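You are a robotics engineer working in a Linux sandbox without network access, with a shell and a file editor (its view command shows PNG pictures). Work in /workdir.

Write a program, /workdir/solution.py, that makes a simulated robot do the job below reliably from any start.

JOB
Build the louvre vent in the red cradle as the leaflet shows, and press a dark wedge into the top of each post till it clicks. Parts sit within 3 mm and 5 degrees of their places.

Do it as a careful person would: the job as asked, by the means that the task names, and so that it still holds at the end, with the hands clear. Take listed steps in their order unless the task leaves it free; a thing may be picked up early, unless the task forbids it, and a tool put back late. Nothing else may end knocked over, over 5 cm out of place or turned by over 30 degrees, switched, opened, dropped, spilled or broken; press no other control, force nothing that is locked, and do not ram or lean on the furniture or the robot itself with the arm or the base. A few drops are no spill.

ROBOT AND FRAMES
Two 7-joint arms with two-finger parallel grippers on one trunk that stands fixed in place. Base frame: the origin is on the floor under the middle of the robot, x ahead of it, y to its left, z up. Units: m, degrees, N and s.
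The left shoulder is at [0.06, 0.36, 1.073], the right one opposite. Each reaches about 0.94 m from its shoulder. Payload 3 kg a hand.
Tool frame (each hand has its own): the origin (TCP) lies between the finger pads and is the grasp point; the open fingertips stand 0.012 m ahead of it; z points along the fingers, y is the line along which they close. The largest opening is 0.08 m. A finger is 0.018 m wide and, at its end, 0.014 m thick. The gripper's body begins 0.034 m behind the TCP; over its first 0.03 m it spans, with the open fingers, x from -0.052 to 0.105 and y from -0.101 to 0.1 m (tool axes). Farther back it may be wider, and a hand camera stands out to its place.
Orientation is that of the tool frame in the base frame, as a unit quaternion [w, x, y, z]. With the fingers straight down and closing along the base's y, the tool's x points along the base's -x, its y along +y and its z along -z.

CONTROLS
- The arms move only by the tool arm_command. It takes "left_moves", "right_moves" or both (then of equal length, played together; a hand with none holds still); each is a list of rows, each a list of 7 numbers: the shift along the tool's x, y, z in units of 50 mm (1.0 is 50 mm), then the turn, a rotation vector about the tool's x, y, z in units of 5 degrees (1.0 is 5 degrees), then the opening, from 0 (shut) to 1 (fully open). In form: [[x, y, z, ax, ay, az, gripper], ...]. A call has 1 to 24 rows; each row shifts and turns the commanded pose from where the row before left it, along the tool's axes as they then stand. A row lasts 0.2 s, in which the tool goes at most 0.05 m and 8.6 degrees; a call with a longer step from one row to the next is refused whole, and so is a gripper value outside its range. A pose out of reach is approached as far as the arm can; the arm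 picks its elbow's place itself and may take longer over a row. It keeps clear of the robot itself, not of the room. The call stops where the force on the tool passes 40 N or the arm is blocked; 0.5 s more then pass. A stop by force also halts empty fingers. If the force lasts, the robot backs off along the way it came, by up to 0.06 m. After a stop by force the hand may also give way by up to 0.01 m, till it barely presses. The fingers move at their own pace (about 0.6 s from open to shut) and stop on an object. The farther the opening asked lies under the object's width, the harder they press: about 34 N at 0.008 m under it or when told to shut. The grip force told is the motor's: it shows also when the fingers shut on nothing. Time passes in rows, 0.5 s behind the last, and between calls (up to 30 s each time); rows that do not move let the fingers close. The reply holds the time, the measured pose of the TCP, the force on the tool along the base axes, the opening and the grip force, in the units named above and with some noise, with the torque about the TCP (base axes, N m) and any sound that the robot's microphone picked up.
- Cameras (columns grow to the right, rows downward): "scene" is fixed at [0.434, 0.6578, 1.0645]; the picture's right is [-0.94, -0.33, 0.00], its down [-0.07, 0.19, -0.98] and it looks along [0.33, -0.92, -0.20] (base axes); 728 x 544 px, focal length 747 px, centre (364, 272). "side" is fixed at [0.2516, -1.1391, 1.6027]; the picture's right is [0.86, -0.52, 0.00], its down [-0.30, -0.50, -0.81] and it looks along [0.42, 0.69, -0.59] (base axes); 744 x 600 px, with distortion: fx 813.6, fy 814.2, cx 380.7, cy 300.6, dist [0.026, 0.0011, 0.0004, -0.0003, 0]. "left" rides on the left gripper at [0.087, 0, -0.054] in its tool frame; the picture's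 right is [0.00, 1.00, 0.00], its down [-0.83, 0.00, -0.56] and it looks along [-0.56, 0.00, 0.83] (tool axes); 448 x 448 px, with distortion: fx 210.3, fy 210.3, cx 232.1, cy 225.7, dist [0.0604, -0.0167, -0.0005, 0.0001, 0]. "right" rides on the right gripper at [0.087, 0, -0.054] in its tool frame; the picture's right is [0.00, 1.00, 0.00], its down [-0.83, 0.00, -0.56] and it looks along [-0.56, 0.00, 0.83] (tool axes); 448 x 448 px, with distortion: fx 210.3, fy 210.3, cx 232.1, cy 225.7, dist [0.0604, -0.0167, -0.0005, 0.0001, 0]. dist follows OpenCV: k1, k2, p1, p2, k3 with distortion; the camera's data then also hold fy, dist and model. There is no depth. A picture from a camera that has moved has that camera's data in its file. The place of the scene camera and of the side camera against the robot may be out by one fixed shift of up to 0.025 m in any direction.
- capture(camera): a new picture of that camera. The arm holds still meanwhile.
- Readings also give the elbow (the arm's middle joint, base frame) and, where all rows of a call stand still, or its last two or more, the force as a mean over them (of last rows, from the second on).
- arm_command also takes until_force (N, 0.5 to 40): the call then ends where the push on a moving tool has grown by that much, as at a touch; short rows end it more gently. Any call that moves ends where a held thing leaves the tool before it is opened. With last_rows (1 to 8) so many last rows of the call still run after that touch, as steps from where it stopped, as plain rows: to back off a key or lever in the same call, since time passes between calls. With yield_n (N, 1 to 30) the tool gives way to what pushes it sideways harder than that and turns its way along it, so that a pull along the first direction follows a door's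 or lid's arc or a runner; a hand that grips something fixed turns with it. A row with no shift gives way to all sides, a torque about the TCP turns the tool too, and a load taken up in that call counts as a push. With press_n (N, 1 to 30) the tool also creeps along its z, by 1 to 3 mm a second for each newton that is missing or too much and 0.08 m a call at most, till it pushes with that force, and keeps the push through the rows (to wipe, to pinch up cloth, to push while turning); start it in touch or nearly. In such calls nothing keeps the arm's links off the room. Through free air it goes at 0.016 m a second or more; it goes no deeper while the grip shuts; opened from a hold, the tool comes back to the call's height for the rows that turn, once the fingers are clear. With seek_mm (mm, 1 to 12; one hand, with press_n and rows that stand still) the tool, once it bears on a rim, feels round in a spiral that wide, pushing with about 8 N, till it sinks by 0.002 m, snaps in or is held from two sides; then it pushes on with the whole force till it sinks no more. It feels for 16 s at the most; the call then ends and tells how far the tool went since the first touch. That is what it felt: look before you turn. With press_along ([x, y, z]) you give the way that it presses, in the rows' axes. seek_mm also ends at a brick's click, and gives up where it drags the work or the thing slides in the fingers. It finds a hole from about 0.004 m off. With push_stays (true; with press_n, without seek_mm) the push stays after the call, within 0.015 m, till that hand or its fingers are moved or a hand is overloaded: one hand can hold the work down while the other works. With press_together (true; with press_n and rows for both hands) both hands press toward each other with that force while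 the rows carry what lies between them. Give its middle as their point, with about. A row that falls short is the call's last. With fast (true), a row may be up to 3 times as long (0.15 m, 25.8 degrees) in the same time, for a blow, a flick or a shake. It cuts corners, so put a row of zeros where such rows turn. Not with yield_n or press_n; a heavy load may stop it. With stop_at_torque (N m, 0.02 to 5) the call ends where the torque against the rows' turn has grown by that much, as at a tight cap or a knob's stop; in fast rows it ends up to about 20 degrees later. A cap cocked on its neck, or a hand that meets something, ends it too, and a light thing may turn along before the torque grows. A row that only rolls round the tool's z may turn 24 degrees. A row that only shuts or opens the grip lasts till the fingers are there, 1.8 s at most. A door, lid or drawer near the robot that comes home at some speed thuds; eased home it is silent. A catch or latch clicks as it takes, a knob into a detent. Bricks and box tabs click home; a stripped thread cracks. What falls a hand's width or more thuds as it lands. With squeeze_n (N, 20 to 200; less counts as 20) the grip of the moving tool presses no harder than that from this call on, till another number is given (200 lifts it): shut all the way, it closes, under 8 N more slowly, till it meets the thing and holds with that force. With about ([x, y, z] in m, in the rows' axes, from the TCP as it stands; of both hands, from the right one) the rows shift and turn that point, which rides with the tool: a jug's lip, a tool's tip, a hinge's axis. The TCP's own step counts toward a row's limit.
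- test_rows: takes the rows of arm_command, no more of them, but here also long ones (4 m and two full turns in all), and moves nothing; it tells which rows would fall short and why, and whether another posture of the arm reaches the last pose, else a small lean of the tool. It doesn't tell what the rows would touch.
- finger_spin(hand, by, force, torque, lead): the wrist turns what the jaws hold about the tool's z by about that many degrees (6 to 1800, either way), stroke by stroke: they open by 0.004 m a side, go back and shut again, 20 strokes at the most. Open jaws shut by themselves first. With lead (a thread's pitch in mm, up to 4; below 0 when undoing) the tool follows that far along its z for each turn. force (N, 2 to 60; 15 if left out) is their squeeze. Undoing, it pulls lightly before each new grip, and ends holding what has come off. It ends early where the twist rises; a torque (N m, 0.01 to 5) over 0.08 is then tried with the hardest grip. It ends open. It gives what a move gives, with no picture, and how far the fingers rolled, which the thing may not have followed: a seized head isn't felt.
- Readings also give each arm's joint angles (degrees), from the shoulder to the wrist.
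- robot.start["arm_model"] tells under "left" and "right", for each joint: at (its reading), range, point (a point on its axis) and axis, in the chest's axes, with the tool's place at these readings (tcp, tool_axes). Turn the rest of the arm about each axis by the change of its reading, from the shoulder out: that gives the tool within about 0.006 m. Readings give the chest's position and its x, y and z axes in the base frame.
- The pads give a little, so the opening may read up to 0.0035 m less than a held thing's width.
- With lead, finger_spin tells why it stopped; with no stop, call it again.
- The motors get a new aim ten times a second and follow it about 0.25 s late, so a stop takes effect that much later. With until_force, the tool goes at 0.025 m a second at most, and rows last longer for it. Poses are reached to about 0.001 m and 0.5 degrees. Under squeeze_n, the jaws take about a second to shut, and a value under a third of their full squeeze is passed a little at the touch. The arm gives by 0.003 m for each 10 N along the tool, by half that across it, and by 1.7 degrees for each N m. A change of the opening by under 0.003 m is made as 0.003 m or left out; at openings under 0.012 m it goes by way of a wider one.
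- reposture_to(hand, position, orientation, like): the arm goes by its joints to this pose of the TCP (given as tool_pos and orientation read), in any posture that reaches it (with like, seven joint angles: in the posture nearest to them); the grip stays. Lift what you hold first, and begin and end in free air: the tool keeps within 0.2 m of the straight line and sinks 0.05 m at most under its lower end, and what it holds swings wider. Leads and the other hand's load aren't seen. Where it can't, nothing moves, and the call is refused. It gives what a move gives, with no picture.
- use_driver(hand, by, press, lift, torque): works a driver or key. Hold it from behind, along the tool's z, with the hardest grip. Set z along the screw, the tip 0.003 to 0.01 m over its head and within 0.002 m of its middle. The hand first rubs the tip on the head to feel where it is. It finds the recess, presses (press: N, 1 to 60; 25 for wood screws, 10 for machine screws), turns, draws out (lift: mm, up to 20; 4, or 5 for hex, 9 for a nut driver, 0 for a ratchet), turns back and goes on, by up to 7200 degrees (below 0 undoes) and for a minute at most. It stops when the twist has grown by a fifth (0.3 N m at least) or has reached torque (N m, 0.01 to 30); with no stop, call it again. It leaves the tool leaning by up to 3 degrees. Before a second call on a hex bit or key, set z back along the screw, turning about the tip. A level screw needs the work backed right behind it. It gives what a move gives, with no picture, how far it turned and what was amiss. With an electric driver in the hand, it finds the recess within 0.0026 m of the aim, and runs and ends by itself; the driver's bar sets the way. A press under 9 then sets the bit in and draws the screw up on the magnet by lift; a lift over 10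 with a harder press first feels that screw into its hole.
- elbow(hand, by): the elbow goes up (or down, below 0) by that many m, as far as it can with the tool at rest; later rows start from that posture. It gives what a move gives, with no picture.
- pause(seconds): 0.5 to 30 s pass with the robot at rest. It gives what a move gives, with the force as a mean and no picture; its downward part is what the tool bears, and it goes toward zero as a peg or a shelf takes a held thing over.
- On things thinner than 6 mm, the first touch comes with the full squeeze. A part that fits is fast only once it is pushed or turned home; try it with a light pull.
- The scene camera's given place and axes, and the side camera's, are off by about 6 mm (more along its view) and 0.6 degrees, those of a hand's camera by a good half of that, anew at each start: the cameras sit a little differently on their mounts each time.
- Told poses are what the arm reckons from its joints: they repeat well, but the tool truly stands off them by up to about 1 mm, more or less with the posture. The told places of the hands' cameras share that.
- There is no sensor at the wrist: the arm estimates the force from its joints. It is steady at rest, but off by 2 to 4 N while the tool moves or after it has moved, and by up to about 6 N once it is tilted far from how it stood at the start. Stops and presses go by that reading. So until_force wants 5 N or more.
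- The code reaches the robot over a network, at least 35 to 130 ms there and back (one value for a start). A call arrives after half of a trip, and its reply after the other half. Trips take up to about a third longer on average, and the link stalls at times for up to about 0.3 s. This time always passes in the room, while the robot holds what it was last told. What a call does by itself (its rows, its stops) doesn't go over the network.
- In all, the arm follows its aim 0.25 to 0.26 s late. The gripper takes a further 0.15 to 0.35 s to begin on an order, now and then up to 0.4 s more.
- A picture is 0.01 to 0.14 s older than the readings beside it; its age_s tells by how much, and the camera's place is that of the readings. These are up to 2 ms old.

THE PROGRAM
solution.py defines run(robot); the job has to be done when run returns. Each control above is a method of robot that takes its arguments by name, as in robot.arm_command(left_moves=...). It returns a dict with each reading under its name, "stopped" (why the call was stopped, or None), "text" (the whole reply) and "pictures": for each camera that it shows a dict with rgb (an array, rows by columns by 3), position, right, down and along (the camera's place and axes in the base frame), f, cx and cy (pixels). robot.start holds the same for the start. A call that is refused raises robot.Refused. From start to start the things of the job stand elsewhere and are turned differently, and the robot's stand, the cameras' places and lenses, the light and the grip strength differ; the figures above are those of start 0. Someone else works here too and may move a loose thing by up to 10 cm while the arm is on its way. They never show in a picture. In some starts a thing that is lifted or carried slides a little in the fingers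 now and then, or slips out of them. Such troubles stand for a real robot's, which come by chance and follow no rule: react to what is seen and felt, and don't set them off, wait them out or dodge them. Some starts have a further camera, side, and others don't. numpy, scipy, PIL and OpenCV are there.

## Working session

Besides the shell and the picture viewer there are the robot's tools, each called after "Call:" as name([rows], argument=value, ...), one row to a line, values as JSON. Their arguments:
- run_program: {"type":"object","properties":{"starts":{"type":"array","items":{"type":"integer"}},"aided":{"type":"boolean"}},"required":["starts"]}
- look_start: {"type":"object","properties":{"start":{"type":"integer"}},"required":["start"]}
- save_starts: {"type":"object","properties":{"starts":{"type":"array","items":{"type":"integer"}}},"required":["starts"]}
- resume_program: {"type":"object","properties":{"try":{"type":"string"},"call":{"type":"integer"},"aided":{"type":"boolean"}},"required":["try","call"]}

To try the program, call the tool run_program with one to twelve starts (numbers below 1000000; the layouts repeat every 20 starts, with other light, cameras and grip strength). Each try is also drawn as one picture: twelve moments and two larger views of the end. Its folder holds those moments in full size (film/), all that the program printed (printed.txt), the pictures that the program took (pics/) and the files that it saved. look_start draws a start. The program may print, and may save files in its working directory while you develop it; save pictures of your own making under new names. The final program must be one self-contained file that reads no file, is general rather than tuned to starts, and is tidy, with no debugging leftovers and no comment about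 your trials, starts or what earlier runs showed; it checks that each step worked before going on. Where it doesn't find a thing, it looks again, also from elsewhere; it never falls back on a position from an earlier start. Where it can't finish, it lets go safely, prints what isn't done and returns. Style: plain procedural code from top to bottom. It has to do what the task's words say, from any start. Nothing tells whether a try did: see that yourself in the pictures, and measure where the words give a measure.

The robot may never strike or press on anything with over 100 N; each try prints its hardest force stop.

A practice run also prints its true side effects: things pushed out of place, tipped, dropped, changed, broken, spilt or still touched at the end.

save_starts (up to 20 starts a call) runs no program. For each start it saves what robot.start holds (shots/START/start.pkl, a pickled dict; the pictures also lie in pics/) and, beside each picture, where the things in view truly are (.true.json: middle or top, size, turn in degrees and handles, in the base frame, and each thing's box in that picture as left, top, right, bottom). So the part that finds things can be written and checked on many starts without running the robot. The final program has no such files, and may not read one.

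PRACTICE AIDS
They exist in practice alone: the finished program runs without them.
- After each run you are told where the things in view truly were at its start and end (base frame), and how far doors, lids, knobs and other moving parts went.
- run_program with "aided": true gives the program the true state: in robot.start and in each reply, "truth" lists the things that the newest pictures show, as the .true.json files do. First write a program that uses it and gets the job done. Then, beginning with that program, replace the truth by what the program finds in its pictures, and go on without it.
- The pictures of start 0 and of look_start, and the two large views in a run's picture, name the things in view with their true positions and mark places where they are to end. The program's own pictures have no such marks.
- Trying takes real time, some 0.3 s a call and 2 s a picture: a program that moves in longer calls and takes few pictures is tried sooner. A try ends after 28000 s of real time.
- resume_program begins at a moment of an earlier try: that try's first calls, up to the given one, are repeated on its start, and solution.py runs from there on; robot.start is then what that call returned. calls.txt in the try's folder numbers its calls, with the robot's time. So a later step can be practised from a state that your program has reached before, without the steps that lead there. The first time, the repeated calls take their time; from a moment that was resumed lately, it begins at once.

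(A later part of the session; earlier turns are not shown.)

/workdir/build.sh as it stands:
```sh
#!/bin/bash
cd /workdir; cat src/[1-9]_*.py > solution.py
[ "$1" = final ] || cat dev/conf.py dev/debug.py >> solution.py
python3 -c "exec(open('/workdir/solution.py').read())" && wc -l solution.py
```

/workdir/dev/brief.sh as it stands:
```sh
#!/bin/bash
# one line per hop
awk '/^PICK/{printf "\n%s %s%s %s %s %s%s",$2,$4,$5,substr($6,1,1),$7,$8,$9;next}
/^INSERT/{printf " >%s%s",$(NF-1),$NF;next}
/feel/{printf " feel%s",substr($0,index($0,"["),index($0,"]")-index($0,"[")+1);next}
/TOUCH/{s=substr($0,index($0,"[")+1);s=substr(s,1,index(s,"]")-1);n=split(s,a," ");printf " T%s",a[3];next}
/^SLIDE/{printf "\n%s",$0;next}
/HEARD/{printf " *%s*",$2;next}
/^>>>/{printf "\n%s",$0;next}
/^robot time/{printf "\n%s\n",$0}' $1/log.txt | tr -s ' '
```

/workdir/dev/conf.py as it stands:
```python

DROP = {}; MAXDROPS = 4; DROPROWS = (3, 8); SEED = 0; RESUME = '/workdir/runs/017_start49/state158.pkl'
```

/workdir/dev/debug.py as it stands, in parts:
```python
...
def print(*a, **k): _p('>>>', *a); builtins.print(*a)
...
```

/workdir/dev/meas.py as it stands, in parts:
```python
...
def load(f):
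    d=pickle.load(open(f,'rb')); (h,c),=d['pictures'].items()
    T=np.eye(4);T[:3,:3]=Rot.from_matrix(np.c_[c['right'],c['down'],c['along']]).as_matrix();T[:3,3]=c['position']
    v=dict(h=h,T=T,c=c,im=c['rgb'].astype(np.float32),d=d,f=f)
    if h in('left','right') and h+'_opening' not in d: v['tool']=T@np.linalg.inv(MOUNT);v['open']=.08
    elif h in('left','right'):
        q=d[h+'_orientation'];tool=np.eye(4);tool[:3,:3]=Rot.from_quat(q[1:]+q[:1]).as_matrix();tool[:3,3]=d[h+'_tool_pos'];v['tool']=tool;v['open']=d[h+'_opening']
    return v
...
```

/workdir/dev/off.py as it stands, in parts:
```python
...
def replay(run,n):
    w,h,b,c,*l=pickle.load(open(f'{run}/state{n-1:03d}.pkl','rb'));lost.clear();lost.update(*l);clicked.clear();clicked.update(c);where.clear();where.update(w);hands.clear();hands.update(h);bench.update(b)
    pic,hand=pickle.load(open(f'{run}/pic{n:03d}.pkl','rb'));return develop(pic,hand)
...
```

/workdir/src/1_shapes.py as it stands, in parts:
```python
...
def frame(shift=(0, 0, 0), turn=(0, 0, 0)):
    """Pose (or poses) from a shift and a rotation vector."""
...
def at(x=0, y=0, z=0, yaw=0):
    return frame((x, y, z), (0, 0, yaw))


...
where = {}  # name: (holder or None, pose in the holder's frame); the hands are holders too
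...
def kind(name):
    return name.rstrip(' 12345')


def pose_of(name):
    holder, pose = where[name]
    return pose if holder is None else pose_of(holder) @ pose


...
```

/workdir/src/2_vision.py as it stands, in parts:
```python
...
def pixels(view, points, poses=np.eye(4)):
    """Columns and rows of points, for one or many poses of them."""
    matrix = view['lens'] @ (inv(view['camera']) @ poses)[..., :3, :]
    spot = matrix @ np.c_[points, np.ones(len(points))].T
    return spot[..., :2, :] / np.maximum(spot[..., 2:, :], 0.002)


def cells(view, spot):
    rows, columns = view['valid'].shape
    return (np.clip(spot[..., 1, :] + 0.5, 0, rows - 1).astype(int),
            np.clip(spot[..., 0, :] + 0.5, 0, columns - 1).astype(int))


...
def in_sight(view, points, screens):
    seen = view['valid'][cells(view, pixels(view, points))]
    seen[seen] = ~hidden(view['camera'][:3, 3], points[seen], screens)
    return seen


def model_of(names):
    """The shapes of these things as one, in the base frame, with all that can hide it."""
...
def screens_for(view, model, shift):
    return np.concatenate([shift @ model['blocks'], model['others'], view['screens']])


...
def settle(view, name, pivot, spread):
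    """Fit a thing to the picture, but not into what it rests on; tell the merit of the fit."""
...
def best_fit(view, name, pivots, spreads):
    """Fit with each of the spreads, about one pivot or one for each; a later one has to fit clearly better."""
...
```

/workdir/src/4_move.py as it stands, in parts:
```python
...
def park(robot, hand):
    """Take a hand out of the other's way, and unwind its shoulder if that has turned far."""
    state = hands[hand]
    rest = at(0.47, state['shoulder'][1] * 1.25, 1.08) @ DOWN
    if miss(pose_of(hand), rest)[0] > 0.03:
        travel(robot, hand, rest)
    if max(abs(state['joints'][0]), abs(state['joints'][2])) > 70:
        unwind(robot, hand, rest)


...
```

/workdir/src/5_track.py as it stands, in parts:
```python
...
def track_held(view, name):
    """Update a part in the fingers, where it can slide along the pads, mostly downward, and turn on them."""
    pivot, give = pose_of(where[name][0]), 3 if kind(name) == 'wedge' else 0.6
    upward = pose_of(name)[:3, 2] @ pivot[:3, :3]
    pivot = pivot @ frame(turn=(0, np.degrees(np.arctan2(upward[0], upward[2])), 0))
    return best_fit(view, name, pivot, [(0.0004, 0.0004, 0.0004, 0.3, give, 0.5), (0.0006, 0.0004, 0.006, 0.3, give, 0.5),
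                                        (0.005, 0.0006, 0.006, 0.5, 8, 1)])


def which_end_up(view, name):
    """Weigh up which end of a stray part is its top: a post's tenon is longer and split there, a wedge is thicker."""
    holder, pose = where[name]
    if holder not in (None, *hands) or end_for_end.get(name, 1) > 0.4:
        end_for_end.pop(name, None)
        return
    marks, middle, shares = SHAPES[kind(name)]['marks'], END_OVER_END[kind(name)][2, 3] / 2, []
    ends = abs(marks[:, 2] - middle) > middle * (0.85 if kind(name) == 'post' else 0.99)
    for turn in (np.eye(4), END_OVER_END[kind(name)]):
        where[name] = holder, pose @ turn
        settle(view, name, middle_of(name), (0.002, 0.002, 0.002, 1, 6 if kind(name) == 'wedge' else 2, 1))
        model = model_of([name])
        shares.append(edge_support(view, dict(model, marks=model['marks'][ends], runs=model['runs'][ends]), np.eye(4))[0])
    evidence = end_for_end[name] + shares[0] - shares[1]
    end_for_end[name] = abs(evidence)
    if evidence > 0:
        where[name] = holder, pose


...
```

```bash
cd /workdir && python3 - <<'EOF'
import re,glob,collections
rows=[]
for f in sorted(glob.glob('runs/01[1-8]_*/log.txt')):
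    last={}
    for l in open(f):
        m=re.match(r'\s+travel (\d+) (\w+) \[(.*?)\] q \[(.*?)\]',l)
        if not m: continue
        h=m[2];p=list(map(float,m[3].split()));q=list(map(float,m[4].split(',')))
        if h in last and last[h][1][1]*q[1]<0 or (h in last and abs(q[0])>100):
            lp,lq=last[h]
            if abs(lq[0])<=70 and abs(lq[2])<=70: rows.append((abs(lp[0]-.47)<.005,max(abs(lq[0]),abs(lq[2])),abs(q[0])>100))
            if abs(q[0])>100 and abs(lq[0])<100: print(f[5:16],m[1],h,lp,lq[:3],'->',p,q[:3])
        last[h]=p,q
c=collections.Counter((a,int(b//15)*15,d) for a,b,d in rows)
for k in sorted(c): print(k,c[k])
EOF
```

```text
011_start27 197 left [0.634, -0.19, 0.959] [72.1, 61.4, -50.1] -> [0.47, 0.45, 1.08] [125.4, 29.4, -141.5]
011_start33 138 right [0.628, -0.007, 1.059] [-44.5, 47.0, 82.4] -> [0.47, -0.45, 1.08] [-143.7, 31.8, 136.2]
013_start29 96 left [0.629, 0.005, 1.038] [-48.6, 97.9, 92.2] -> [0.47, 0.45, 1.08] [-146.3, 31.0, 138.1]
013_start33 124 left [0.629, 0.004, 1.047] [-48.1, 92.1, 89.1] -> [0.47, 0.45, 1.08] [-142.3, 32.5, 134.8]
013_start33 245 left [0.47, 0.45, 1.08] [-68.4, -36.7, 49.6] -> [0.66, 0.2, 1.12] [-103.4, -31.5, 103.1]
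013_start33 253 left [0.47, 0.45, 1.08] [-69.2, -37.0, 50.4] -> [0.651, 0.195, 1.005] [-103.7, -35.7, 109.2]
013_start33 263 left [0.47, 0.45, 1.08] [-67.6, -35.8, 49.0] -> [0.66, 0.05, 1.06] [-109.1, -35.8, 122.5]
013_start33 271 left [0.47, 0.45, 1.08] [-69.5, -37.0, 50.4] -> [0.65, 0.194, 1.005] [-103.6, -35.9, 109.1]
013_start34 88 left [0.628, 0.006, 1.0] [-48.9, 97.0, 87.2] -> [0.47, 0.45, 1.08] [-138.6, 34.6, 131.8]
013_start34 134 left [0.744, -0.117, 1.001] [68.4, 72.4, -63.6] -> [0.47, 0.45, 1.08] [126.6, 28.4, -142.7]
014_start35 136 left [0.47, 0.45, 1.08] [-60.0, -32.5, 43.1] -> [0.815, 0.137, 0.917] [-122.0, -67.2, 119.9]
014_start35 427 left [0.627, 0.011, 1.033] [-47.5, 70.1, 86.0] -> [0.47, 0.45, 1.08] [-146.1, 30.9, 138.0]
014_start37 191 right [0.47, -0.45, 1.08] [-68.1, -36.4, 49.4] -> [0.632, -0.001, 1.149] [-106.8, -33.8, 121.3]
014_start38 188 left [0.793, -0.116, 1.002] [62.4, 69.1, -57.5] -> [0.47, 0.45, 1.08] [117.4, 33.2, -134.8]
014_start38 379 left [0.628, 0.008, 1.017] [-49.2, 96.9, 84.9] -> [0.47, 0.45, 1.08] [-140.6, 33.5, 133.7]
014_start38 491 right [0.645, 0.051, 0.922] [-16.2, 54.9, 59.7] -> [0.47, -0.45, 1.08] [-133.3, 38.6, 128.2]
014_start38 657 left [0.627, 0.012, 1.014] [-49.4, 94.6, 86.8] -> [0.47, 0.45, 1.08] [-143.1, 32.3, 135.7]
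014_start45 148 right [0.839, -0.181, 1.001] [55.3, 56.5, -58.9] -> [0.47, -0.45, 1.08] [115.7, 33.6, -133.5]
016_start43 97 left [0.81, 0.037, 1.003] [-0.6, 61.0, 49.7] -> [0.47, 0.45, 1.08] [-132.8, 38.7, 127.5]
016_start47 128 left [0.47, 0.45, 1.08] [43.5, -35.9, -49.7] -> [0.67, 0.245, 0.92] [130.7, -43.9, -116.1]
016_start58 214 left [0.628, 0.004, 1.046] [-48.2, 88.5, 92.1] -> [0.47, 0.45, 1.08] [-144.4, 31.7, 136.6]
016_start58 409 left [0.627, 0.01, 1.016] [-43.9, 57.2, 76.6] -> [0.47, 0.45, 1.08] [-138.5, 34.6, 132.0]
016_start58 668 left [0.521, 0.061, 0.968] [-82.6, -19.2, 113.4] -> [0.535, 0.399, 0.968] [-105.8, 16.3, 101.2]
016_start58 676 left [0.535, 0.269, 0.968] [-98.0, 7.2, 108.8] -> [0.503, 0.492, 0.968] [-118.4, 27.4, 102.2]
017_start43 94 left [0.728, -0.132, 1.002] [6.9, 64.4, 57.4] -> [0.47, 0.45, 1.08] [-128.6, 42.8, 125.1]
017_start45 146 right [0.839, -0.181, 1.001] [59.8, 58.8, -62.1] -> [0.47, -0.45, 1.08] [114.1, 34.3, -132.3]
017_start45 200 left [0.629, 0.003, 1.048] [-39.2, 40.8, 68.8] -> [0.47, 0.45, 1.08] [-146.2, 30.7, 138.1]
017_start45 406 left [0.627, 0.011, 1.036] [-48.5, 78.2, 80.6] -> [0.47, 0.45, 1.08] [-131.5, 39.4, 126.7]
017_start63 117 left [0.729, -0.133, 1.002] [7.8, 62.8, 53.9] -> [0.47, 0.45, 1.08] [-132.0, 40.0, 127.6]
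017_start63 171 right [0.76, -0.146, 1.001] [55.1, 54.8, -62.4] -> [0.47, -0.45, 1.08] [115.0, 34.2, -133.0]
017_start65 178 right [0.872, -0.17, 1.002] [47.7, 61.0, -55.8] -> [0.47, -0.45, 1.08] [116.8, 32.7, -134.6]
018_start49 24 left [0.47, 0.45, 1.08] [49.1, -39.8, -53.7] -> [0.629, 0.004, 1.142] [163.7, -36.6, -112.7]
(False, 0, False) 242
(False, 15, False) 387
(False, 30, False) 181
(False, 45, False) 54
(False, 45, True) 6
(False, 60, False) 12
(False, 60, True) 5
(True, 0, False) 350
(True, 15, False) 266
(True, 30, False) 98
(True, 45, False) 22
(True, 45, True) 2
(True, 60, False) 4
(True, 60, True) 6
```

```bash
cd /workdir && sed -i "s/abs(state\['joints'\]\[2\])) > 70:/abs(state['joints'][2])) > 45:/" src/4_move.py && grep -n "> 45" src/4_move.py; dev/brief.sh runs/017_start45 | tail -22; cat dev/err.py | head -30; python3 dev/err.py 017_start45 262 345 wedge 2>&1 | cut -c1-170 | head -60
```

```text
137:    if max(abs(state['joints'][0]), abs(state['joints'][2])) > 45:
97 slat3 r w40 lean-28 >rail',3) T2.5
113 slat1 l w40 lean-12 >('rack',4)
129 slat1 r w40 lean-36 >rail',1) T2.5
145 slat2 l w40 lean-12 >('rack',4)
162 slat2 r w40 lean-28 >rail',0) T15.7 feel[ -1.8 -0.8 -14.4]
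181 post2 l w44 lean-90
192 post2 r w22 lean28 >rail',0)
211 post1 l w44 lean0 >('rack',1) T4.2
229 post1 r w44 lean-12 >rail',1) T3.9
245 toprail r w44 lean0 >rail',0) T3.2
262 wedge2 r w20 lean52 >rail',1) >('rack',1) >rail',1)
284 wedge2 r w20 lean28 >rail',0) >rail',1)
301 wedge2 r w20 lean28 >rail',0) *snap* T16.1
315 wedge1 l w20 lean0 >('rack',1)
333 wedge1 r w20 lean52 >rail',1) >('rack',1) T16.5
>>> no arm can bring the wedge to its seat
378 wedge1 l w20 lean-75
381 wedge1 l w20 lean-90
385 wedge1 l w20 lean-75 T5.6
398 wedge1 r w20 lean-20 >rail',1) T10.8 T11.8 *snap* T17.4
>>> The vent is built.
robot time 863 real 1269 cpu 204 calls 418
# err.py run from to kinds : estimate after each look, less the truth
exec(open('/workdir/dev/off.py').read())
run=glob.glob('/workdir/runs/*'+sys.argv[1])[-1];a,b=int(sys.argv[2]),int(sys.argv[3]);kinds=sys.argv[4].split(',')
ns=sorted(int(f[-7:-4]) for f in glob.glob(run+'/truth[0-9]*.pkl'))
H={'cradle':.015,'rack':.0143,'bottom rail':.013,'top rail':.01,'slat':.055,'post':.0605,'wedge':.016}
for n,m in zip(ns,ns[1:]):
    if not a<=n<=b: continue
    w0=pickle.load(open(f'{run}/state{n-1:03d}.pkl','rb'))[0];w1=pickle.load(open(f'{run}/state{m-1:03d}.pkl','rb'))[0]
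    where.clear();where.update(w1);hand=pickle.load(open(f'{run}/pic{n:03d}.pkl','rb'))[1]
    for k in w0:
        if k in('left','right') or w0[k][0]!=w1[k][0]: where[k]=w0[k]
    T=pickle.load(open(f'{run}/truth{n:03d}.pkl','rb'));out=[]
    for name in where:
        k=kind(name)
        if k not in H or not(k in kinds or name in kinds or where[name][0] in('left','right')): continue
        P=pose_of(name);c=(P@at(z=H[k]))[:3,3];c2=[t for t in T if NAMES.get(t['name'])==k]
        if not c2: continue
        t=min(c2,key=lambda t:norm(c-t['centre']))
        if norm(c-t['centre'])>.04: continue
        tilt=np.degrees(np.arccos(P[2,2]))
        out.append('%s@%s d%s tilt %.0f/%s yaw %.0f'%(name,str(where[name][0])[:3],np.round((c-t['centre'])@at(yaw=t['yaw'])[:3,:3]*1e3,1),tilt,t['tilt'],(np.degrees(np.arctan2(P[1,0],P[0,0]))-t['yaw']+90)%180-90))
    print(n,hand[0],' | '.join(out))
262 r wedge 1@rac d[ 0.  -0.5 -1.4] tilt 0/0 yaw -0 | wedge 2@rac d[-0.6 -0.4 -1.3] tilt 0/0 yaw -0
264 r wedge 1@rac d[-1.4  0.2 -1.1] tilt 0/0 yaw -0 | wedge 2@rac d[-2.3  0.3 -1.2] tilt 0/0 yaw -0
266 r wedge 1@rac d[-0.1 -0.4 -0.8] tilt 0/0 yaw -0 | wedge 2@rac d[-0.9 -0.3 -1.1] tilt 0/0 yaw -0
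272 r wedge 1@rac d[-0.1 -0.4 -0.8] tilt 0/0 yaw -0 | wedge 2@rig d[-1.5  0.2 -0.3] tilt 3/1 yaw 0
273 r wedge 1@rac d[-0.1 -0.4 -0.8] tilt 0/0 yaw -0 | wedge 2@rig d[-3.5  0.2 -0. ] tilt 9/1 yaw 0
275 r wedge 1@rac d[-1.1 -0.1 -0.7] tilt 0/0 yaw -0 | wedge 2@rig d[-1.7 -0.4  2.3] tilt 5/10 yaw -0
277 r wedge 1@rac d[-0.1 -0.3 -0.7] tilt 0/0 yaw -0 | wedge 2@rig d[-0.6 -0.3 -0.1] tilt 1/5 yaw 0
279 r wedge 1@rac d[-0.1 -0.3 -0.7] tilt 0/0 yaw -0 | wedge 2@rig d[-1.3 -0.3  1.2] tilt 1/3 yaw 0
280 r wedge 1@rac d[-0.1 -0.3 -0.7] tilt 0/0 yaw -0 | wedge 2@rig d[-1.3 -0.3  1.2] tilt 1/3 yaw 0
284 r wedge 1@rac d[-0.1 -0.3 -0.7] tilt 0/0 yaw -0 | wedge 2@top d[-1.   0.1 -2.4] tilt 1/1 yaw -0
287 r wedge 1@rac d[-0.1 -0.3 -0.7] tilt 0/0 yaw -0 | wedge 2@top d[-0.3  0.  -3. ] tilt 1/1 yaw -0
293 r wedge 1@rac d[-0.1 -0.3 -0.7] tilt 0/0 yaw -0 | wedge 2@rig d[ 0.6  0.2 -2.1] tilt 6/0 yaw -1
294 r wedge 1@rac d[-0.1 -0.3 -0.7] tilt 0/0 yaw -0 | wedge 2@rig d[ 0.6  0.3 -2. ] tilt 6/0 yaw -1
296 r wedge 1@rac d[-0.1 -0.3 -0.7] tilt 0/0 yaw -0 | wedge 2@rig d[-1.5 -0.4 -2.7] tilt 5/6 yaw -1
297 r wedge 1@rac d[-0.1 -0.3 -0.7] tilt 0/0 yaw -0 | wedge 2@rig d[-1.5 -0.4 -2.7] tilt 5/6 yaw -1
301 r wedge 1@rac d[-0.1 -0.3 -0.7] tilt 0/0 yaw -0 | wedge 2@top d[-0.1 -0.6 -0.6] tilt 1/0 yaw 1
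303 r wedge 1@rac d[-0.1 -0.3 -0.7] tilt 0/0 yaw -0 | wedge 2@top d[-0.5 -0.8 -0.9] tilt 1/0 yaw 1
309 r wedge 1@rac d[-0.1 -0.3 -0.7] tilt 0/0 yaw -0 | wedge 2@rig d[-0.   0.1 -0.7] tilt 0/0 yaw -0
310 r wedge 1@rac d[-0.1 -0.3 -0.7] tilt 0/0 yaw -0 | wedge 2@rig d[-0.   0.1 -0.7] tilt 0/0 yaw 1
315 r wedge 1@rac d[-0.1 -0.3 -0.7] tilt 0/0 yaw -0 | wedge 2@top d[ 1.  -0.4 -0.7] tilt 0/0 yaw 0
319 l wedge 1@rac d[-0.7 -0.3 -0.8] tilt 0/0 yaw -0 | wedge 2@top d[ 1.  -0.4 -0.7] tilt 0/0 yaw 0
321 l wedge 1@rac d[ 0.5 -0.2 -1. ] tilt 0/0 yaw -0 | wedge 2@top d[ 1.  -0.4 -0.7] tilt 0/0 yaw 0
327 l wedge 1@lef d[ 0.2 -0.3 -1.1] tilt 1/1 yaw -0 | wedge 2@top d[ 1.  -0.4 -0.7] tilt 0/0 yaw 0
329 l wedge 1@lef d[ 0.1  0.  -0.3] tilt 0/1 yaw -0 | wedge 2@top d[ 1.  -0.4 -0.7] tilt 0/0 yaw 0
333 l wedge 1@rac d[ 0.5 -0.1 -1.1] tilt 0/0 yaw -0 | wedge 2@top d[ 1.  -0.4 -0.7] tilt 0/0 yaw 0
336 r wedge 1@rac d[-1.   0.8 -1.2] tilt 0/0 yaw -0 | wedge 2@top d[ 1.  -0.4 -0.7] tilt 0/0 yaw 0
338 r wedge 1@rac d[ 0.  -0.4 -1.7] tilt 0/0 yaw -0 | wedge 2@top d[ 1.  -0.4 -0.7] tilt 0/0 yaw 0
344 r wedge 1@rig d[-1.4  0.   0.6] tilt 4/0 yaw -0 | wedge 2@top d[2.3 0.7 0.7] tilt 0/0 yaw 0
345 r wedge 1@rig d[6.2 0.3 3.4] tilt 1/0 yaw -0 | wedge 2@top d[2.1 0.  0.7] tilt 0/0 yaw 0
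```

```bash
cd /workdir && cat dev/zoom.py; sed -n '/PICK 333/,/no arm/p' runs/017_start45/log.txt | cut -c1-170 | tail -32; python3 dev/err.py 017_start45 344 360 wedge 2>&1 | cut -c1-100
```

```text
# zoom.py out name half scale cols run:n ...  raw crop beside overlay, centred on the thing as known after the look
exec(open('/workdir/dev/off.py').read())
import os
out,name,h,sc,cols=sys.argv[1],sys.argv[2],int(sys.argv[3]),int(sys.argv[4]),int(sys.argv[5]);ims=[]
for a in sys.argv[6:]:
    r,n=a.split(':');n=int(n);r=glob.glob('/workdir/runs/*'+r)[-1];v=replay(r,n)
    nm=name if name in where else [k for k in where if kind(k)==name and where[k][0] in hands][0]
    c=np.clip(pixels(v,middle_of(nm)[None,:3,3])[:,0].round().astype(int),h,447-h)
    raw=np.uint8(np.clip(np.maximum(v['light'],0)**(1/2.2)/255,0,1)**.7*255)[...,::-1][c[1]-h:c[1]+h,c[0]-h:c[0]+h]
    raw=cv2.resize(raw,None,fx=sc,fy=sc,interpolation=cv2.INTER_CUBIC);o=raw.copy()
    marks,nn,l=outline(v,model_of([nm]),np.eye(4));ok=v['distance'][(direction_of(nn),*cells(v,pixels(v,marks)))]<1.2
    for p,k in zip(pixels(v,marks).T,ok): cv2.circle(o,tuple(np.round((p-c+h+.5)*sc-.5).astype(int)),1,(0,255,255) if k else (255,0,255),-1)
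    cv2.putText(raw,a,(4,14),0,.5,(255,255,255),1);ims.append(np.hstack([raw,o]))
while len(ims)%cols: ims.append(np.zeros_like(ims[0]))
cv2.imwrite(out,np.vstack([np.hstack(ims[i:i+cols]) for i in range(0,len(ims),cols)]))
     discover rack right 0.91 [0.7906 0.1773 0.7390|0.1 0.2 -100.2]
     fit wedge 1     0.42 (e0.58 c0.47 L52) d [-0.  0.  0.] mm [-0. -0. -0.] deg
   look 338 right t=686 faint 14
     fit rack        0.93 (e0.94 c0.79 L1234) d [ 1.1 -1.1 -0.4] mm [ 0.   0.1 -0.1] deg
     fit wedge 1     0.58 (e0.74 c0.46 L101) d [-0.  -0.   0.1] mm [ 0.1 -0.1  0. ] deg
    follow 340 right err [ 0.3 -0.2  0.4] [ 0.2 -0.  -0.1] F [-1.9 -2.   0.7] o 0.0422 
    fingers right 0 -> 0.0194 29.6 [-2.  -2.1  0.6]
INSERT 342 t=692 wedge 1 ('top rail', 1)
    follow 343 right err [ 0.9 -0.6  1.9] [-0.1  0.2  0.2] F [-0.8 -4.  -1.3] o 0.0194 
    travel 343 right [ 0.705 -0.241  0.957] q [-47.4, 49.5, 73.0, 124.0, 49.6, -30.7, 92.6] est [ 0.492 13.405 78.559]
   look 344 right t=696 faint 14
     fit wedge 1     0.63 (e0.68 c0.93 L117) d [0.3 0.  1.3] mm [-0.   3.6  0. ] deg
     fit cradle      0.86 (e0.86 c0.91 L1904) d [1.9 0.8 1.1] mm [ 0.  -0.3 -0.1] deg
     discover cradle right 0.84 [0.8103 -0.1938 0.7398|0.1 -0.3 23.4]
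   look 345 right t=696 faint 13
     fit wedge 1     0.76 (e0.81 c0.98 L148) d [6.3 0.3 2.3] mm [-0.  -4.5 -0. ] deg
     fit cradle      0.85 (e0.85 c0.84 L1983) d [-0.3 -0.5  0.8] mm [ 0.  -0.3 -0.1] deg
INSERT 345 t=696 wedge 1 ('rack', 1)
    travel 346 right [0.746 0.166 0.956] q [17.8, 58.0, 27.1, 64.7, 36.4, 30.5, 99.1] est [ 0.683 39.412 93.352]
   look 347 right t=704 faint 18
     fit wedge 1     0.45 (e0.73 c0.25 L138) d [-5.5  0.1  2.4] mm [-0.  -7.7  0. ] deg
     fit rack        0.90 (e0.91 c0.98 L626) d [-0.8  0.6 -0.5] mm [-0.  -0.   0.2] deg
     discover rack right 0.89 [0.7902 0.1771 0.7389|0.0 0.1 -100.1]
    follow 348 right err [ 0.1  0.1 -2.3] [-0.3  0.  -0. ] F [-0.4 -0.4 -0.4] o 0.0194 
    travel 348 right [0.63  0.002 1.053] q [-26.5, 23.7, 60.0, 116.2, 71.1, 24.3, 68.0] est [ 0.512 40.422 69.106]
   look 349 right t=708 faint 23
     fit wedge 1     0.51 (e0.80 c0.29 L142) d [ 0.  -0.2  0. ] mm [ 0.  -0.1 -0. ] deg
SETDOWN wedge 1
    travel 351 right [0.642 0.009 1.05 ] q [-15.9, 48.4, 71.0, 83.0, -45.9, 80.3, -198.9] est [   0.627   68.237 -222.682]
    follow 353 right err [ 0.   0.1 16.5] [-0.1  0.1  0. ] F [-0.9 -0.7 -0.4] o 0.0194 TOUCH
    fingers right 0.04 -> 0.0403 0.1 [-0.7 -0.6  0.1]
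>>> no arm can bring the wedge to its seat
344 r wedge 1@rig d[-1.4  0.   0.6] tilt 4/0 yaw -0 | wedge 2@top d[2.3 0.7 0.7] tilt 0/0 yaw 0
345 r wedge 1@rig d[6.2 0.3 3.4] tilt 1/0 yaw -0 | wedge 2@top d[2.1 0.  0.7] tilt 0/0 yaw 0
347 r wedge 1@rig d[2.2 0.3 5.6] tilt 8/1 yaw -0 | wedge 2@top d[2.1 0.  0.7] tilt 0/0 yaw 0
349 r wedge 1@rig d[1.9 0.6 5.5] tilt 0/8 yaw -0 | wedge 2@top d[2.1 0.  0.7] tilt 0/0 yaw 0
360 r wedge 2@top d[ 1.   2.3 -1.4] tilt 0/0 yaw 1
```

```bash
cd /workdir && sed -i 's/    nm=name if/    if os.environ.get("AFTER"):\n        m=min(int(f[-7:-4]) for f in glob.glob(r+"\/state*.pkl") if int(f[-7:-4])>=n);w1=pickle.load(open(f"{r}\/state{m:03d}.pkl","rb"))[0];where.update({k:w1[k] for k in w1 if k not in hands and w1[k][0]==where[k][0]})\n    nm=name if/' dev/zoom.py && AFTER=1 python3 dev/zoom.py /tmp/z.png wedge 36 5 2 017_start45:272 017_start45:273 017_start45:344 017_start45:345 017_start45:347 017_start45:293
```

```text
(no output)
```

View /tmp/z.png

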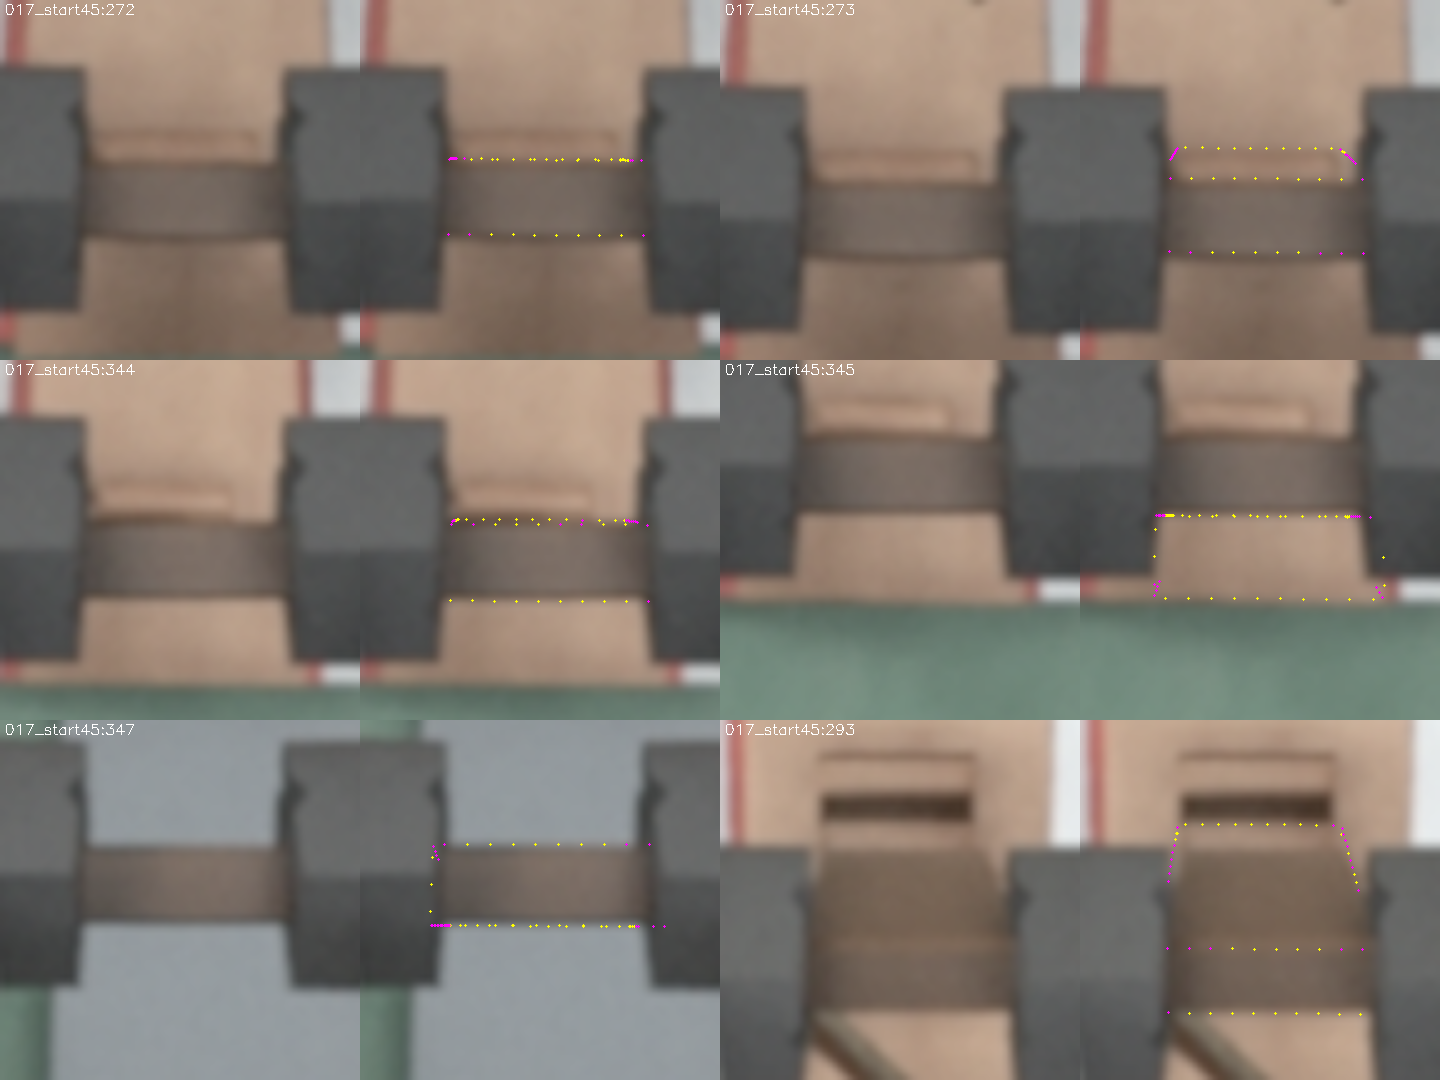

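```bash
cd /workdir && cat > dev/w4.py <<'EOF'
# w4.py : dataset of held-wedge looks (top grips), chains per grip
exec(open('/workdir/dev/off.py').read())
chains=[]
for run in sorted(glob.glob('/workdir/runs/01[3-8]_*')):
    ns=sorted(int(f[-7:-4]) for f in glob.glob(run+'/truth[0-9]*.pkl'));cur=None
    for n in ns:
        try: w,h,*_=pickle.load(open(f'{run}/state{n-1:03d}.pkl','rb'));hand=pickle.load(open(f'{run}/pic{n:03d}.pkl','rb'))[1]
        except Exception: continue
        nm=[k for k in w if kind(k)=='wedge' and w[k][0]==hand]
        if not nm or inv(w[nm[0]][1])[2,2]>-.6: cur=None;continue
        where.clear();where.update(w);c=(pose_of(nm[0])@at(z=.016))[:3,3]
        T=[t for t in pickle.load(open(f'{run}/truth{n:03d}.pkl','rb')) if t['name']=='dark wedge' and norm(c-t['centre'])<.02]
        if not T: cur=None;continue
        if cur is None: cur=[];chains.append((run,nm[0],hand,cur))
        cur.append((n,T[0]['centre'],T[0]['tilt']))
pickle.dump(chains,open('/tmp/chains.pkl','wb'));print(len(chains),sum(len(c[3]) for c in chains))
EOF
python3 dev/w4.py
cat > dev/w5.py <<'EOF'
exec(open('/workdir/dev/off.py').read())
chains=pickle.load(open('/tmp/chains.pkl','rb'))
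def pivot_of(name):
    pivot=pose_of(where[name][0]);u=pose_of(name)[:3,2]@pivot[:3,:3]
    return pivot@frame(turn=(0,np.degrees(np.arctan2(u[0],u[2])),0))
def ladder(spreads,margins,even=0):
    def f(view,name):
        start,best,P=where[name],(-1,None),pivot_of(name)
        for s,m in zip(spreads,margins):
            where[name]=start;w=settle(view,name,P,s)
            if even:
                mo=model_of([name]);sp=mo['spots'][in_sight(view,mo['spots'],screens_for(view,mo,np.eye(4)))]
                if len(sp): b=view['tint'][cells(view,pixels(view,sp))][:,2];w*=1-even*(np.mean(b>np.percentile(b,15)+.3))
            if w-m>best[0]: best=w-m,where[name]
        where[name]=best[1]
    return f
T=(0.0004,0.0004,0.0004,0.3,.6,0.5);M=(0.0004,0.0004,0.0004,0.3,3,0.5);S=(0.0006,0.0004,0.006,0.3,3,0.5);S1=(0.0006,0.0004,0.006,0.3,.6,0.5);W=(0.005,0.0006,0.006,0.5,8,1)
V={'none':lambda v,n:0,'now':track_held,'tight':ladder([T,S1,W],[0,.05,.1]),'tight2':ladder([T,S1,M,W],[0,.1,.1,.2]),'tight3':ladder([T,S1,W],[0,.1,.2]),'even':ladder([T,S1,M,W],[0,.07,.07,.15],1),'noweven':ladder([M,S,W],[0,.05,.1],1)}
V={k:V[k] for k in sys.argv[1:]};res={k:[] for k in V}
for run,name,hand,looks in chains:
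    est={}
    for n,c,tilt in looks:
        v=replay(run,n)
        for k,f in V.items():
            where[name]=est.setdefault(k,where[name] if not est or n==looks[0][0] and 0 else first) if est else where[name]
            if not est: first=where[name]
            f(v,name);est[k]=where[name];P=pose_of(name);d=((P@at(z=.016))[:3,3]-c)@P[:3,:3]*1e3
            G=inv(first[1]);res[k].append((run[-11:],n,round(np.degrees(np.arctan2(G[2,0],-G[2,2]))),d[0],d[2],np.degrees(np.arccos(P[2,2]))-tilt))
for k,r in res.items():
    a=np.array([x[3:] for x in r]);print(k,'rms',np.sqrt((a**2).mean(0)),'x>2mm',(abs(a[:,0])>2).sum(),'z>3mm',(abs(a[:,1])>3).sum(),'tilt>4',(abs(a[:,2])>4).sum(),'of',len(a))
    pickle.dump(r,open(f'/tmp/w5_{k}.pkl','wb'))
EOF
(timeout 550 python3 dev/w5.py none now tight noweven > /tmp/wA.txt 2>&1 &); timeout 550 python3 dev/w5.py tight2 tight3 even; sleep 3; cat /tmp/wA.txt
```

```text
69 220
tight2 rms [ 1.11  1.42 49.16] x>2mm 8 z>3mm 12 tilt>4 38 of 220
tight3 rms [ 1.29  1.89 48.74] x>2mm 16 z>3mm 18 tilt>4 34 of 220
even rms [ 1.33  1.44 48.93] x>2mm 12 z>3mm 9 tilt>4 35 of 220
none rms [ 1.68  3.12 48.28] x>2mm 37 z>3mm 50 tilt>4 59 of 220
now rms [ 1.25  1.53 48.9 ] x>2mm 17 z>3mm 8 tilt>4 46 of 220
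tight rms [ 1.34  1.89 48.81] x>2mm 15 z>3mm 25 tilt>4 35 of 220
noweven rms [ 1.46  1.58 48.94] x>2mm 18 z>3mm 13 tilt>4 45 of 220
```

```bash
cd /workdir && python3 - <<'EOF'
import pickle,numpy as np
R={k:pickle.load(open(f'/tmp/w5_{k}.pkl','rb')) for k in('none','now','tight2','even')}
for i,r in enumerate(R['now']):
    if abs(r[5])>90: continue
    if any(abs(R[k][i][3])>2 or abs(R[k][i][5])>4 for k in('now','tight2')):
        print(r[0],r[1],r[2],' | '.join('%5.1f %5.1f %4.0f'%R[k][i][3:] for k in R))
EOF
```

```text
014_start31 299 36  -1.5  -2.0   -1 |  -0.1  -1.8    5 |  -1.5  -2.0   -1 |  -1.5  -2.0   -1
014_start38 297 -28   1.5  -3.5   -6 |   1.6   0.2   -7 |   1.6  -3.5   -6 |   1.6   0.2   -6
014_start38 302 -28   0.8  -4.2  -11 |   0.8   0.4  -12 |   0.7  -4.1  -11 |   0.7  -0.6  -11
014_start38 309 -28   0.4  -4.0  -15 |   0.7   1.5  -15 |   0.6  -4.0  -15 |   0.7   1.6  -15
014_start38 310 -28   0.4  -4.0  -15 |   0.9   1.6  -15 |   0.8  -4.0  -15 |   0.9   1.6  -15
014_start38 315 -28   0.7  -4.7  -18 |   1.2   0.9  -20 |   1.1  -4.6  -18 |   1.2   1.0  -18
014_start38 320 -28   0.1  -5.8  -21 |   0.7  -0.2  -23 |   0.6   1.7  -21 |   0.7  -0.0  -22
014_start38 387 20  -0.5  -1.1    3 |  -2.1   2.0    0 |   1.7   0.0    8 |   1.5   0.2    7
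014_start38 392 20  -1.7  -1.7    5 |  -2.0   2.6    1 |  -0.9  -0.4   -1 |  -1.0  -0.2   -1
014_start38 444 20  -4.7  -4.2   17 |  -3.8   1.2    6 |  -4.9  -5.6    4 |  -2.7  -1.4    6
014_start38 446 20  -4.5  -3.2    5 |  -2.5   2.4   -3 |  -0.5   0.8    1 |  -0.2  -0.2    0
014_start38 448 20  -4.0  -3.8   11 |  -3.2   1.5    1 |  -0.4   0.0    1 |  -0.1  -0.9    1
014_start38 662 -28   0.5   7.1    1 |  -0.6  -1.2    5 |   0.3  -1.5    0 |   0.6  -0.5    0
014_start38 666 -28   0.2   7.4   -2 |   0.1  -1.4   -9 |  -0.4  -0.7   -2 |  -0.3  -0.6   -1
014_start38 669 -28   0.8   6.0   -5 |   0.6  -1.2  -12 |   0.2  -0.5   -4 |   0.4  -2.0   -3
014_start38 688 -28   0.4  -3.4   -5 |   0.9  -0.0   -5 |   0.8  -3.3   -5 |   0.9  -0.1   -5
014_start38 693 -28   1.7  -4.5  -11 |   1.6  -1.2  -13 |   1.7   1.1  -11 |   1.6  -1.2  -11
014_start39 221 0  -2.3  -0.7    0 |  -2.2  -0.7    1 |  -2.2  -0.7    0 |  -2.2  -0.7    0
016_start41 169 0   0.7  -0.5   -1 |   2.2   1.7    3 |   0.1   0.1   -0 |   0.1   0.1   -0
016_start51 188 36  -2.0   1.0   -1 |  -0.5  -2.2    5 |  -2.0  -2.6   -1 |  -1.9  -2.6   -1
016_start51 189 36  -2.0   1.0   -1 |  -0.5  -2.1    6 |  -2.1  -2.5   -1 |  -2.1  -2.5   -1
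016_start51 205 0   2.7  -1.6    0 |   2.3  -1.7    1 |   2.4  -1.8    0 |   2.4  -1.8    0
016_start51 206 0   2.7  -1.6    0 |   2.2  -1.7    1 |   2.3  -1.7    1 |   2.3  -1.7    1
016_start58 277 -28   0.5  -2.9   -1 |   1.1   1.1   -5 |   1.1   1.1   -5 |   1.1   0.1   -1
016_start58 294 -28   1.0  -3.5   -3 |   1.2   0.5   -6 |   1.3   0.5   -6 |   1.1  -0.6   -3
016_start58 318 -28   0.4  -5.3  -20 |   0.9   3.0  -23 |   0.8  -1.5  -24 |   0.8   2.9  -20
016_start58 319 -28   0.4  -5.3  -20 |   1.0   3.0  -24 |   0.8  -1.5  -24 |   0.8   2.9  -20
016_start58 336 -28   0.3  -6.1  -24 |   1.1   2.0  -28 |   1.0  -2.5  -27 |   1.0   2.0  -24
016_start58 344 -28   0.6  -7.5  -31 |   1.8   2.3  -39 |   1.4  -4.0  -35 |   1.5   2.4  -31
016_start58 361 -28   0.4  -7.2  -34 |   1.8   2.2  -43 |   1.6   1.7  -38 |   1.4   2.9  -34
017_start45 275 52   0.0  -0.9   -0 |  -1.8   5.8   -4 |  -1.4  -0.9   -4 |   0.4   5.8    1
017_start45 293 28  -0.7  -2.3    0 |   0.4  -2.1    6 |  -0.9  -2.3    0 |  -0.9  -2.3    0
017_start45 294 28  -0.7  -2.3    0 |   0.4  -2.0    6 |  -1.0  -2.2    0 |  -1.0  -2.2    0
017_start45 344 52  -0.6  -0.7    0 |  -1.8  -0.8    6 |  -1.8  -0.8    6 |   6.5   0.5    1
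017_start45 345 52  -0.6   0.3    0 |   6.3   3.0    1 |  -1.9   0.2    5 |   6.4   1.6    1
017_start65 277 52   0.7   0.0    0 |  -0.6  -0.0    4 |   0.6  -0.1    0 |   0.5  -0.0    0
017_start65 278 52   0.7   0.0    0 |  -2.8  -0.3   12 |   0.6  -0.1    0 |   0.3  -0.1    0
018_start49 139 0   1.7  -1.3   -1 |   2.1  -1.5    1 |   2.0  -1.1   -1 |   2.0  -1.0   -1
```

```bash
cd /workdir && python3 - <<'EOF'
s=open('src/5_track.py').read()
a=s.index("    pivot, give = pose_of(where[name][0])");b=s.index("def which_end_up")
s=s[:a]+'''    pivot = pose_of(where[name][0])
    upward = pose_of(name)[:3, 2] @ pivot[:3, :3]
    pivot = pivot @ frame(turn=(0, np.degrees(np.arctan2(upward[0], upward[2])), 0))
    return best_fit(view, name, pivot, [(0.0004, 0.0004, 0.0004, 0.3, 0.6, 0.5), (0.0006, 0.0004, 0.006, 0.3, 0.6, 0.5),
                                        (0.0006, 0.0004, 0.002, 0.3, 3, 0.5), (0.005, 0.0006, 0.006, 0.5, 8, 1)])


'''+s[b:]
open('src/5_track.py','w').write(s)
EOF
timeout 550 python3 dev/w5.py now; python3 - <<'EOF'
import pickle,numpy as np
R={k:pickle.load(open(f'/tmp/w5_{k}.pkl','rb')) for k in('none','now','tight2')}
for i,r in enumerate(R['now']):
    if abs(r[5])>90 or r[2]==-28: continue
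    if any(abs(R[k][i][3])>2 or abs(R[k][i][5])>4 for k in('now',)):
        print(r[0],r[1],r[2],' | '.join('%5.1f %5.1f %4.0f'%R[k][i][3:] for k in R))
EOF
```

```text
now rms [ 1.45  1.55 49.08] x>2mm 10 z>3mm 13 tilt>4 36 of 220
014_start38 387 20  -0.5  -1.1    3 |   1.5   0.2    7 |   1.7   0.0    8
014_start39 221 0  -2.3  -0.7    0 |  -2.2  -0.7    0 |  -2.2  -0.7    0
016_start51 189 36  -2.0   1.0   -1 |  -2.1  -2.5   -1 |  -2.1  -2.5   -1
016_start51 205 0   2.7  -1.6    0 |   2.4  -1.8    0 |   2.4  -1.8    0
016_start51 206 0   2.7  -1.6    0 |   2.3  -1.7    1 |   2.3  -1.7    1
017_start45 344 52  -0.6  -0.7    0 |   9.6  -1.1   12 |  -1.8  -0.8    6
017_start45 345 52  -0.6   0.3    0 |   9.8  -0.1   12 |  -1.9   0.2    5
017_start45 347 52  -0.8  -0.9   -0 |   2.8   4.5    7 |  -1.0  -0.9    3
```

```bash
cd /workdir && python3 - <<'EOF'
s=open('src/5_track.py').read()
s=s.replace("    pivot = pose_of(where[name][0])\n","    pivot, aside = pose_of(where[name][0]), 0.0012 if kind(name) == 'wedge' else 0.005\n").replace("(0.005, 0.0006, 0.006, 0.5, 8, 1)])","(aside, 0.0006, 0.006, 0.5, 8, 1)])")
open('src/5_track.py','w').write(s)
EOF
timeout 550 python3 dev/w5.py now; python3 - <<'EOF'
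import pickle,numpy as np
R={k:pickle.load(open(f'/tmp/w5_{k}.pkl','rb')) for k in('none','now','tight2')}
for i,r in enumerate(R['now']):
    if abs(r[5])>90 or r[2]==-28: continue
    if any(abs(R[k][i][3])>2 or abs(R[k][i][5])>4 for k in('now',)):
        print(r[0],r[1],r[2],' | '.join('%5.1f %5.1f %4.0f'%R[k][i][3:] for k in R))
EOF
```

```text
now rms [ 1.09  1.46 48.63] x>2mm 8 z>3mm 11 tilt>4 33 of 220
014_start38 387 20  -0.5  -1.1    3 |   2.3  -0.8    8 |   1.7   0.0    8
014_start39 221 0  -2.3  -0.7    0 |  -2.2  -0.7    0 |  -2.2  -0.7    0
016_start51 189 36  -2.0   1.0   -1 |  -2.1  -2.5   -1 |  -2.1  -2.5   -1
016_start51 205 0   2.7  -1.6    0 |   2.4  -1.8    0 |   2.4  -1.8    0
016_start51 206 0   2.7  -1.6    0 |   2.3  -1.7    1 |   2.3  -1.7    1
```

```bash
cd /workdir && echo "
DROP = {'slat': .15, 'post': .25, 'wedge': .3, 'top rail': .15, 'bottom rail': .15}; MAXDROPS = 2; DROPROWS = (3, 14); SEED = 0; RESUME = None" > dev/conf.py; ./build.sh
```

```text
1625 solution.py
```

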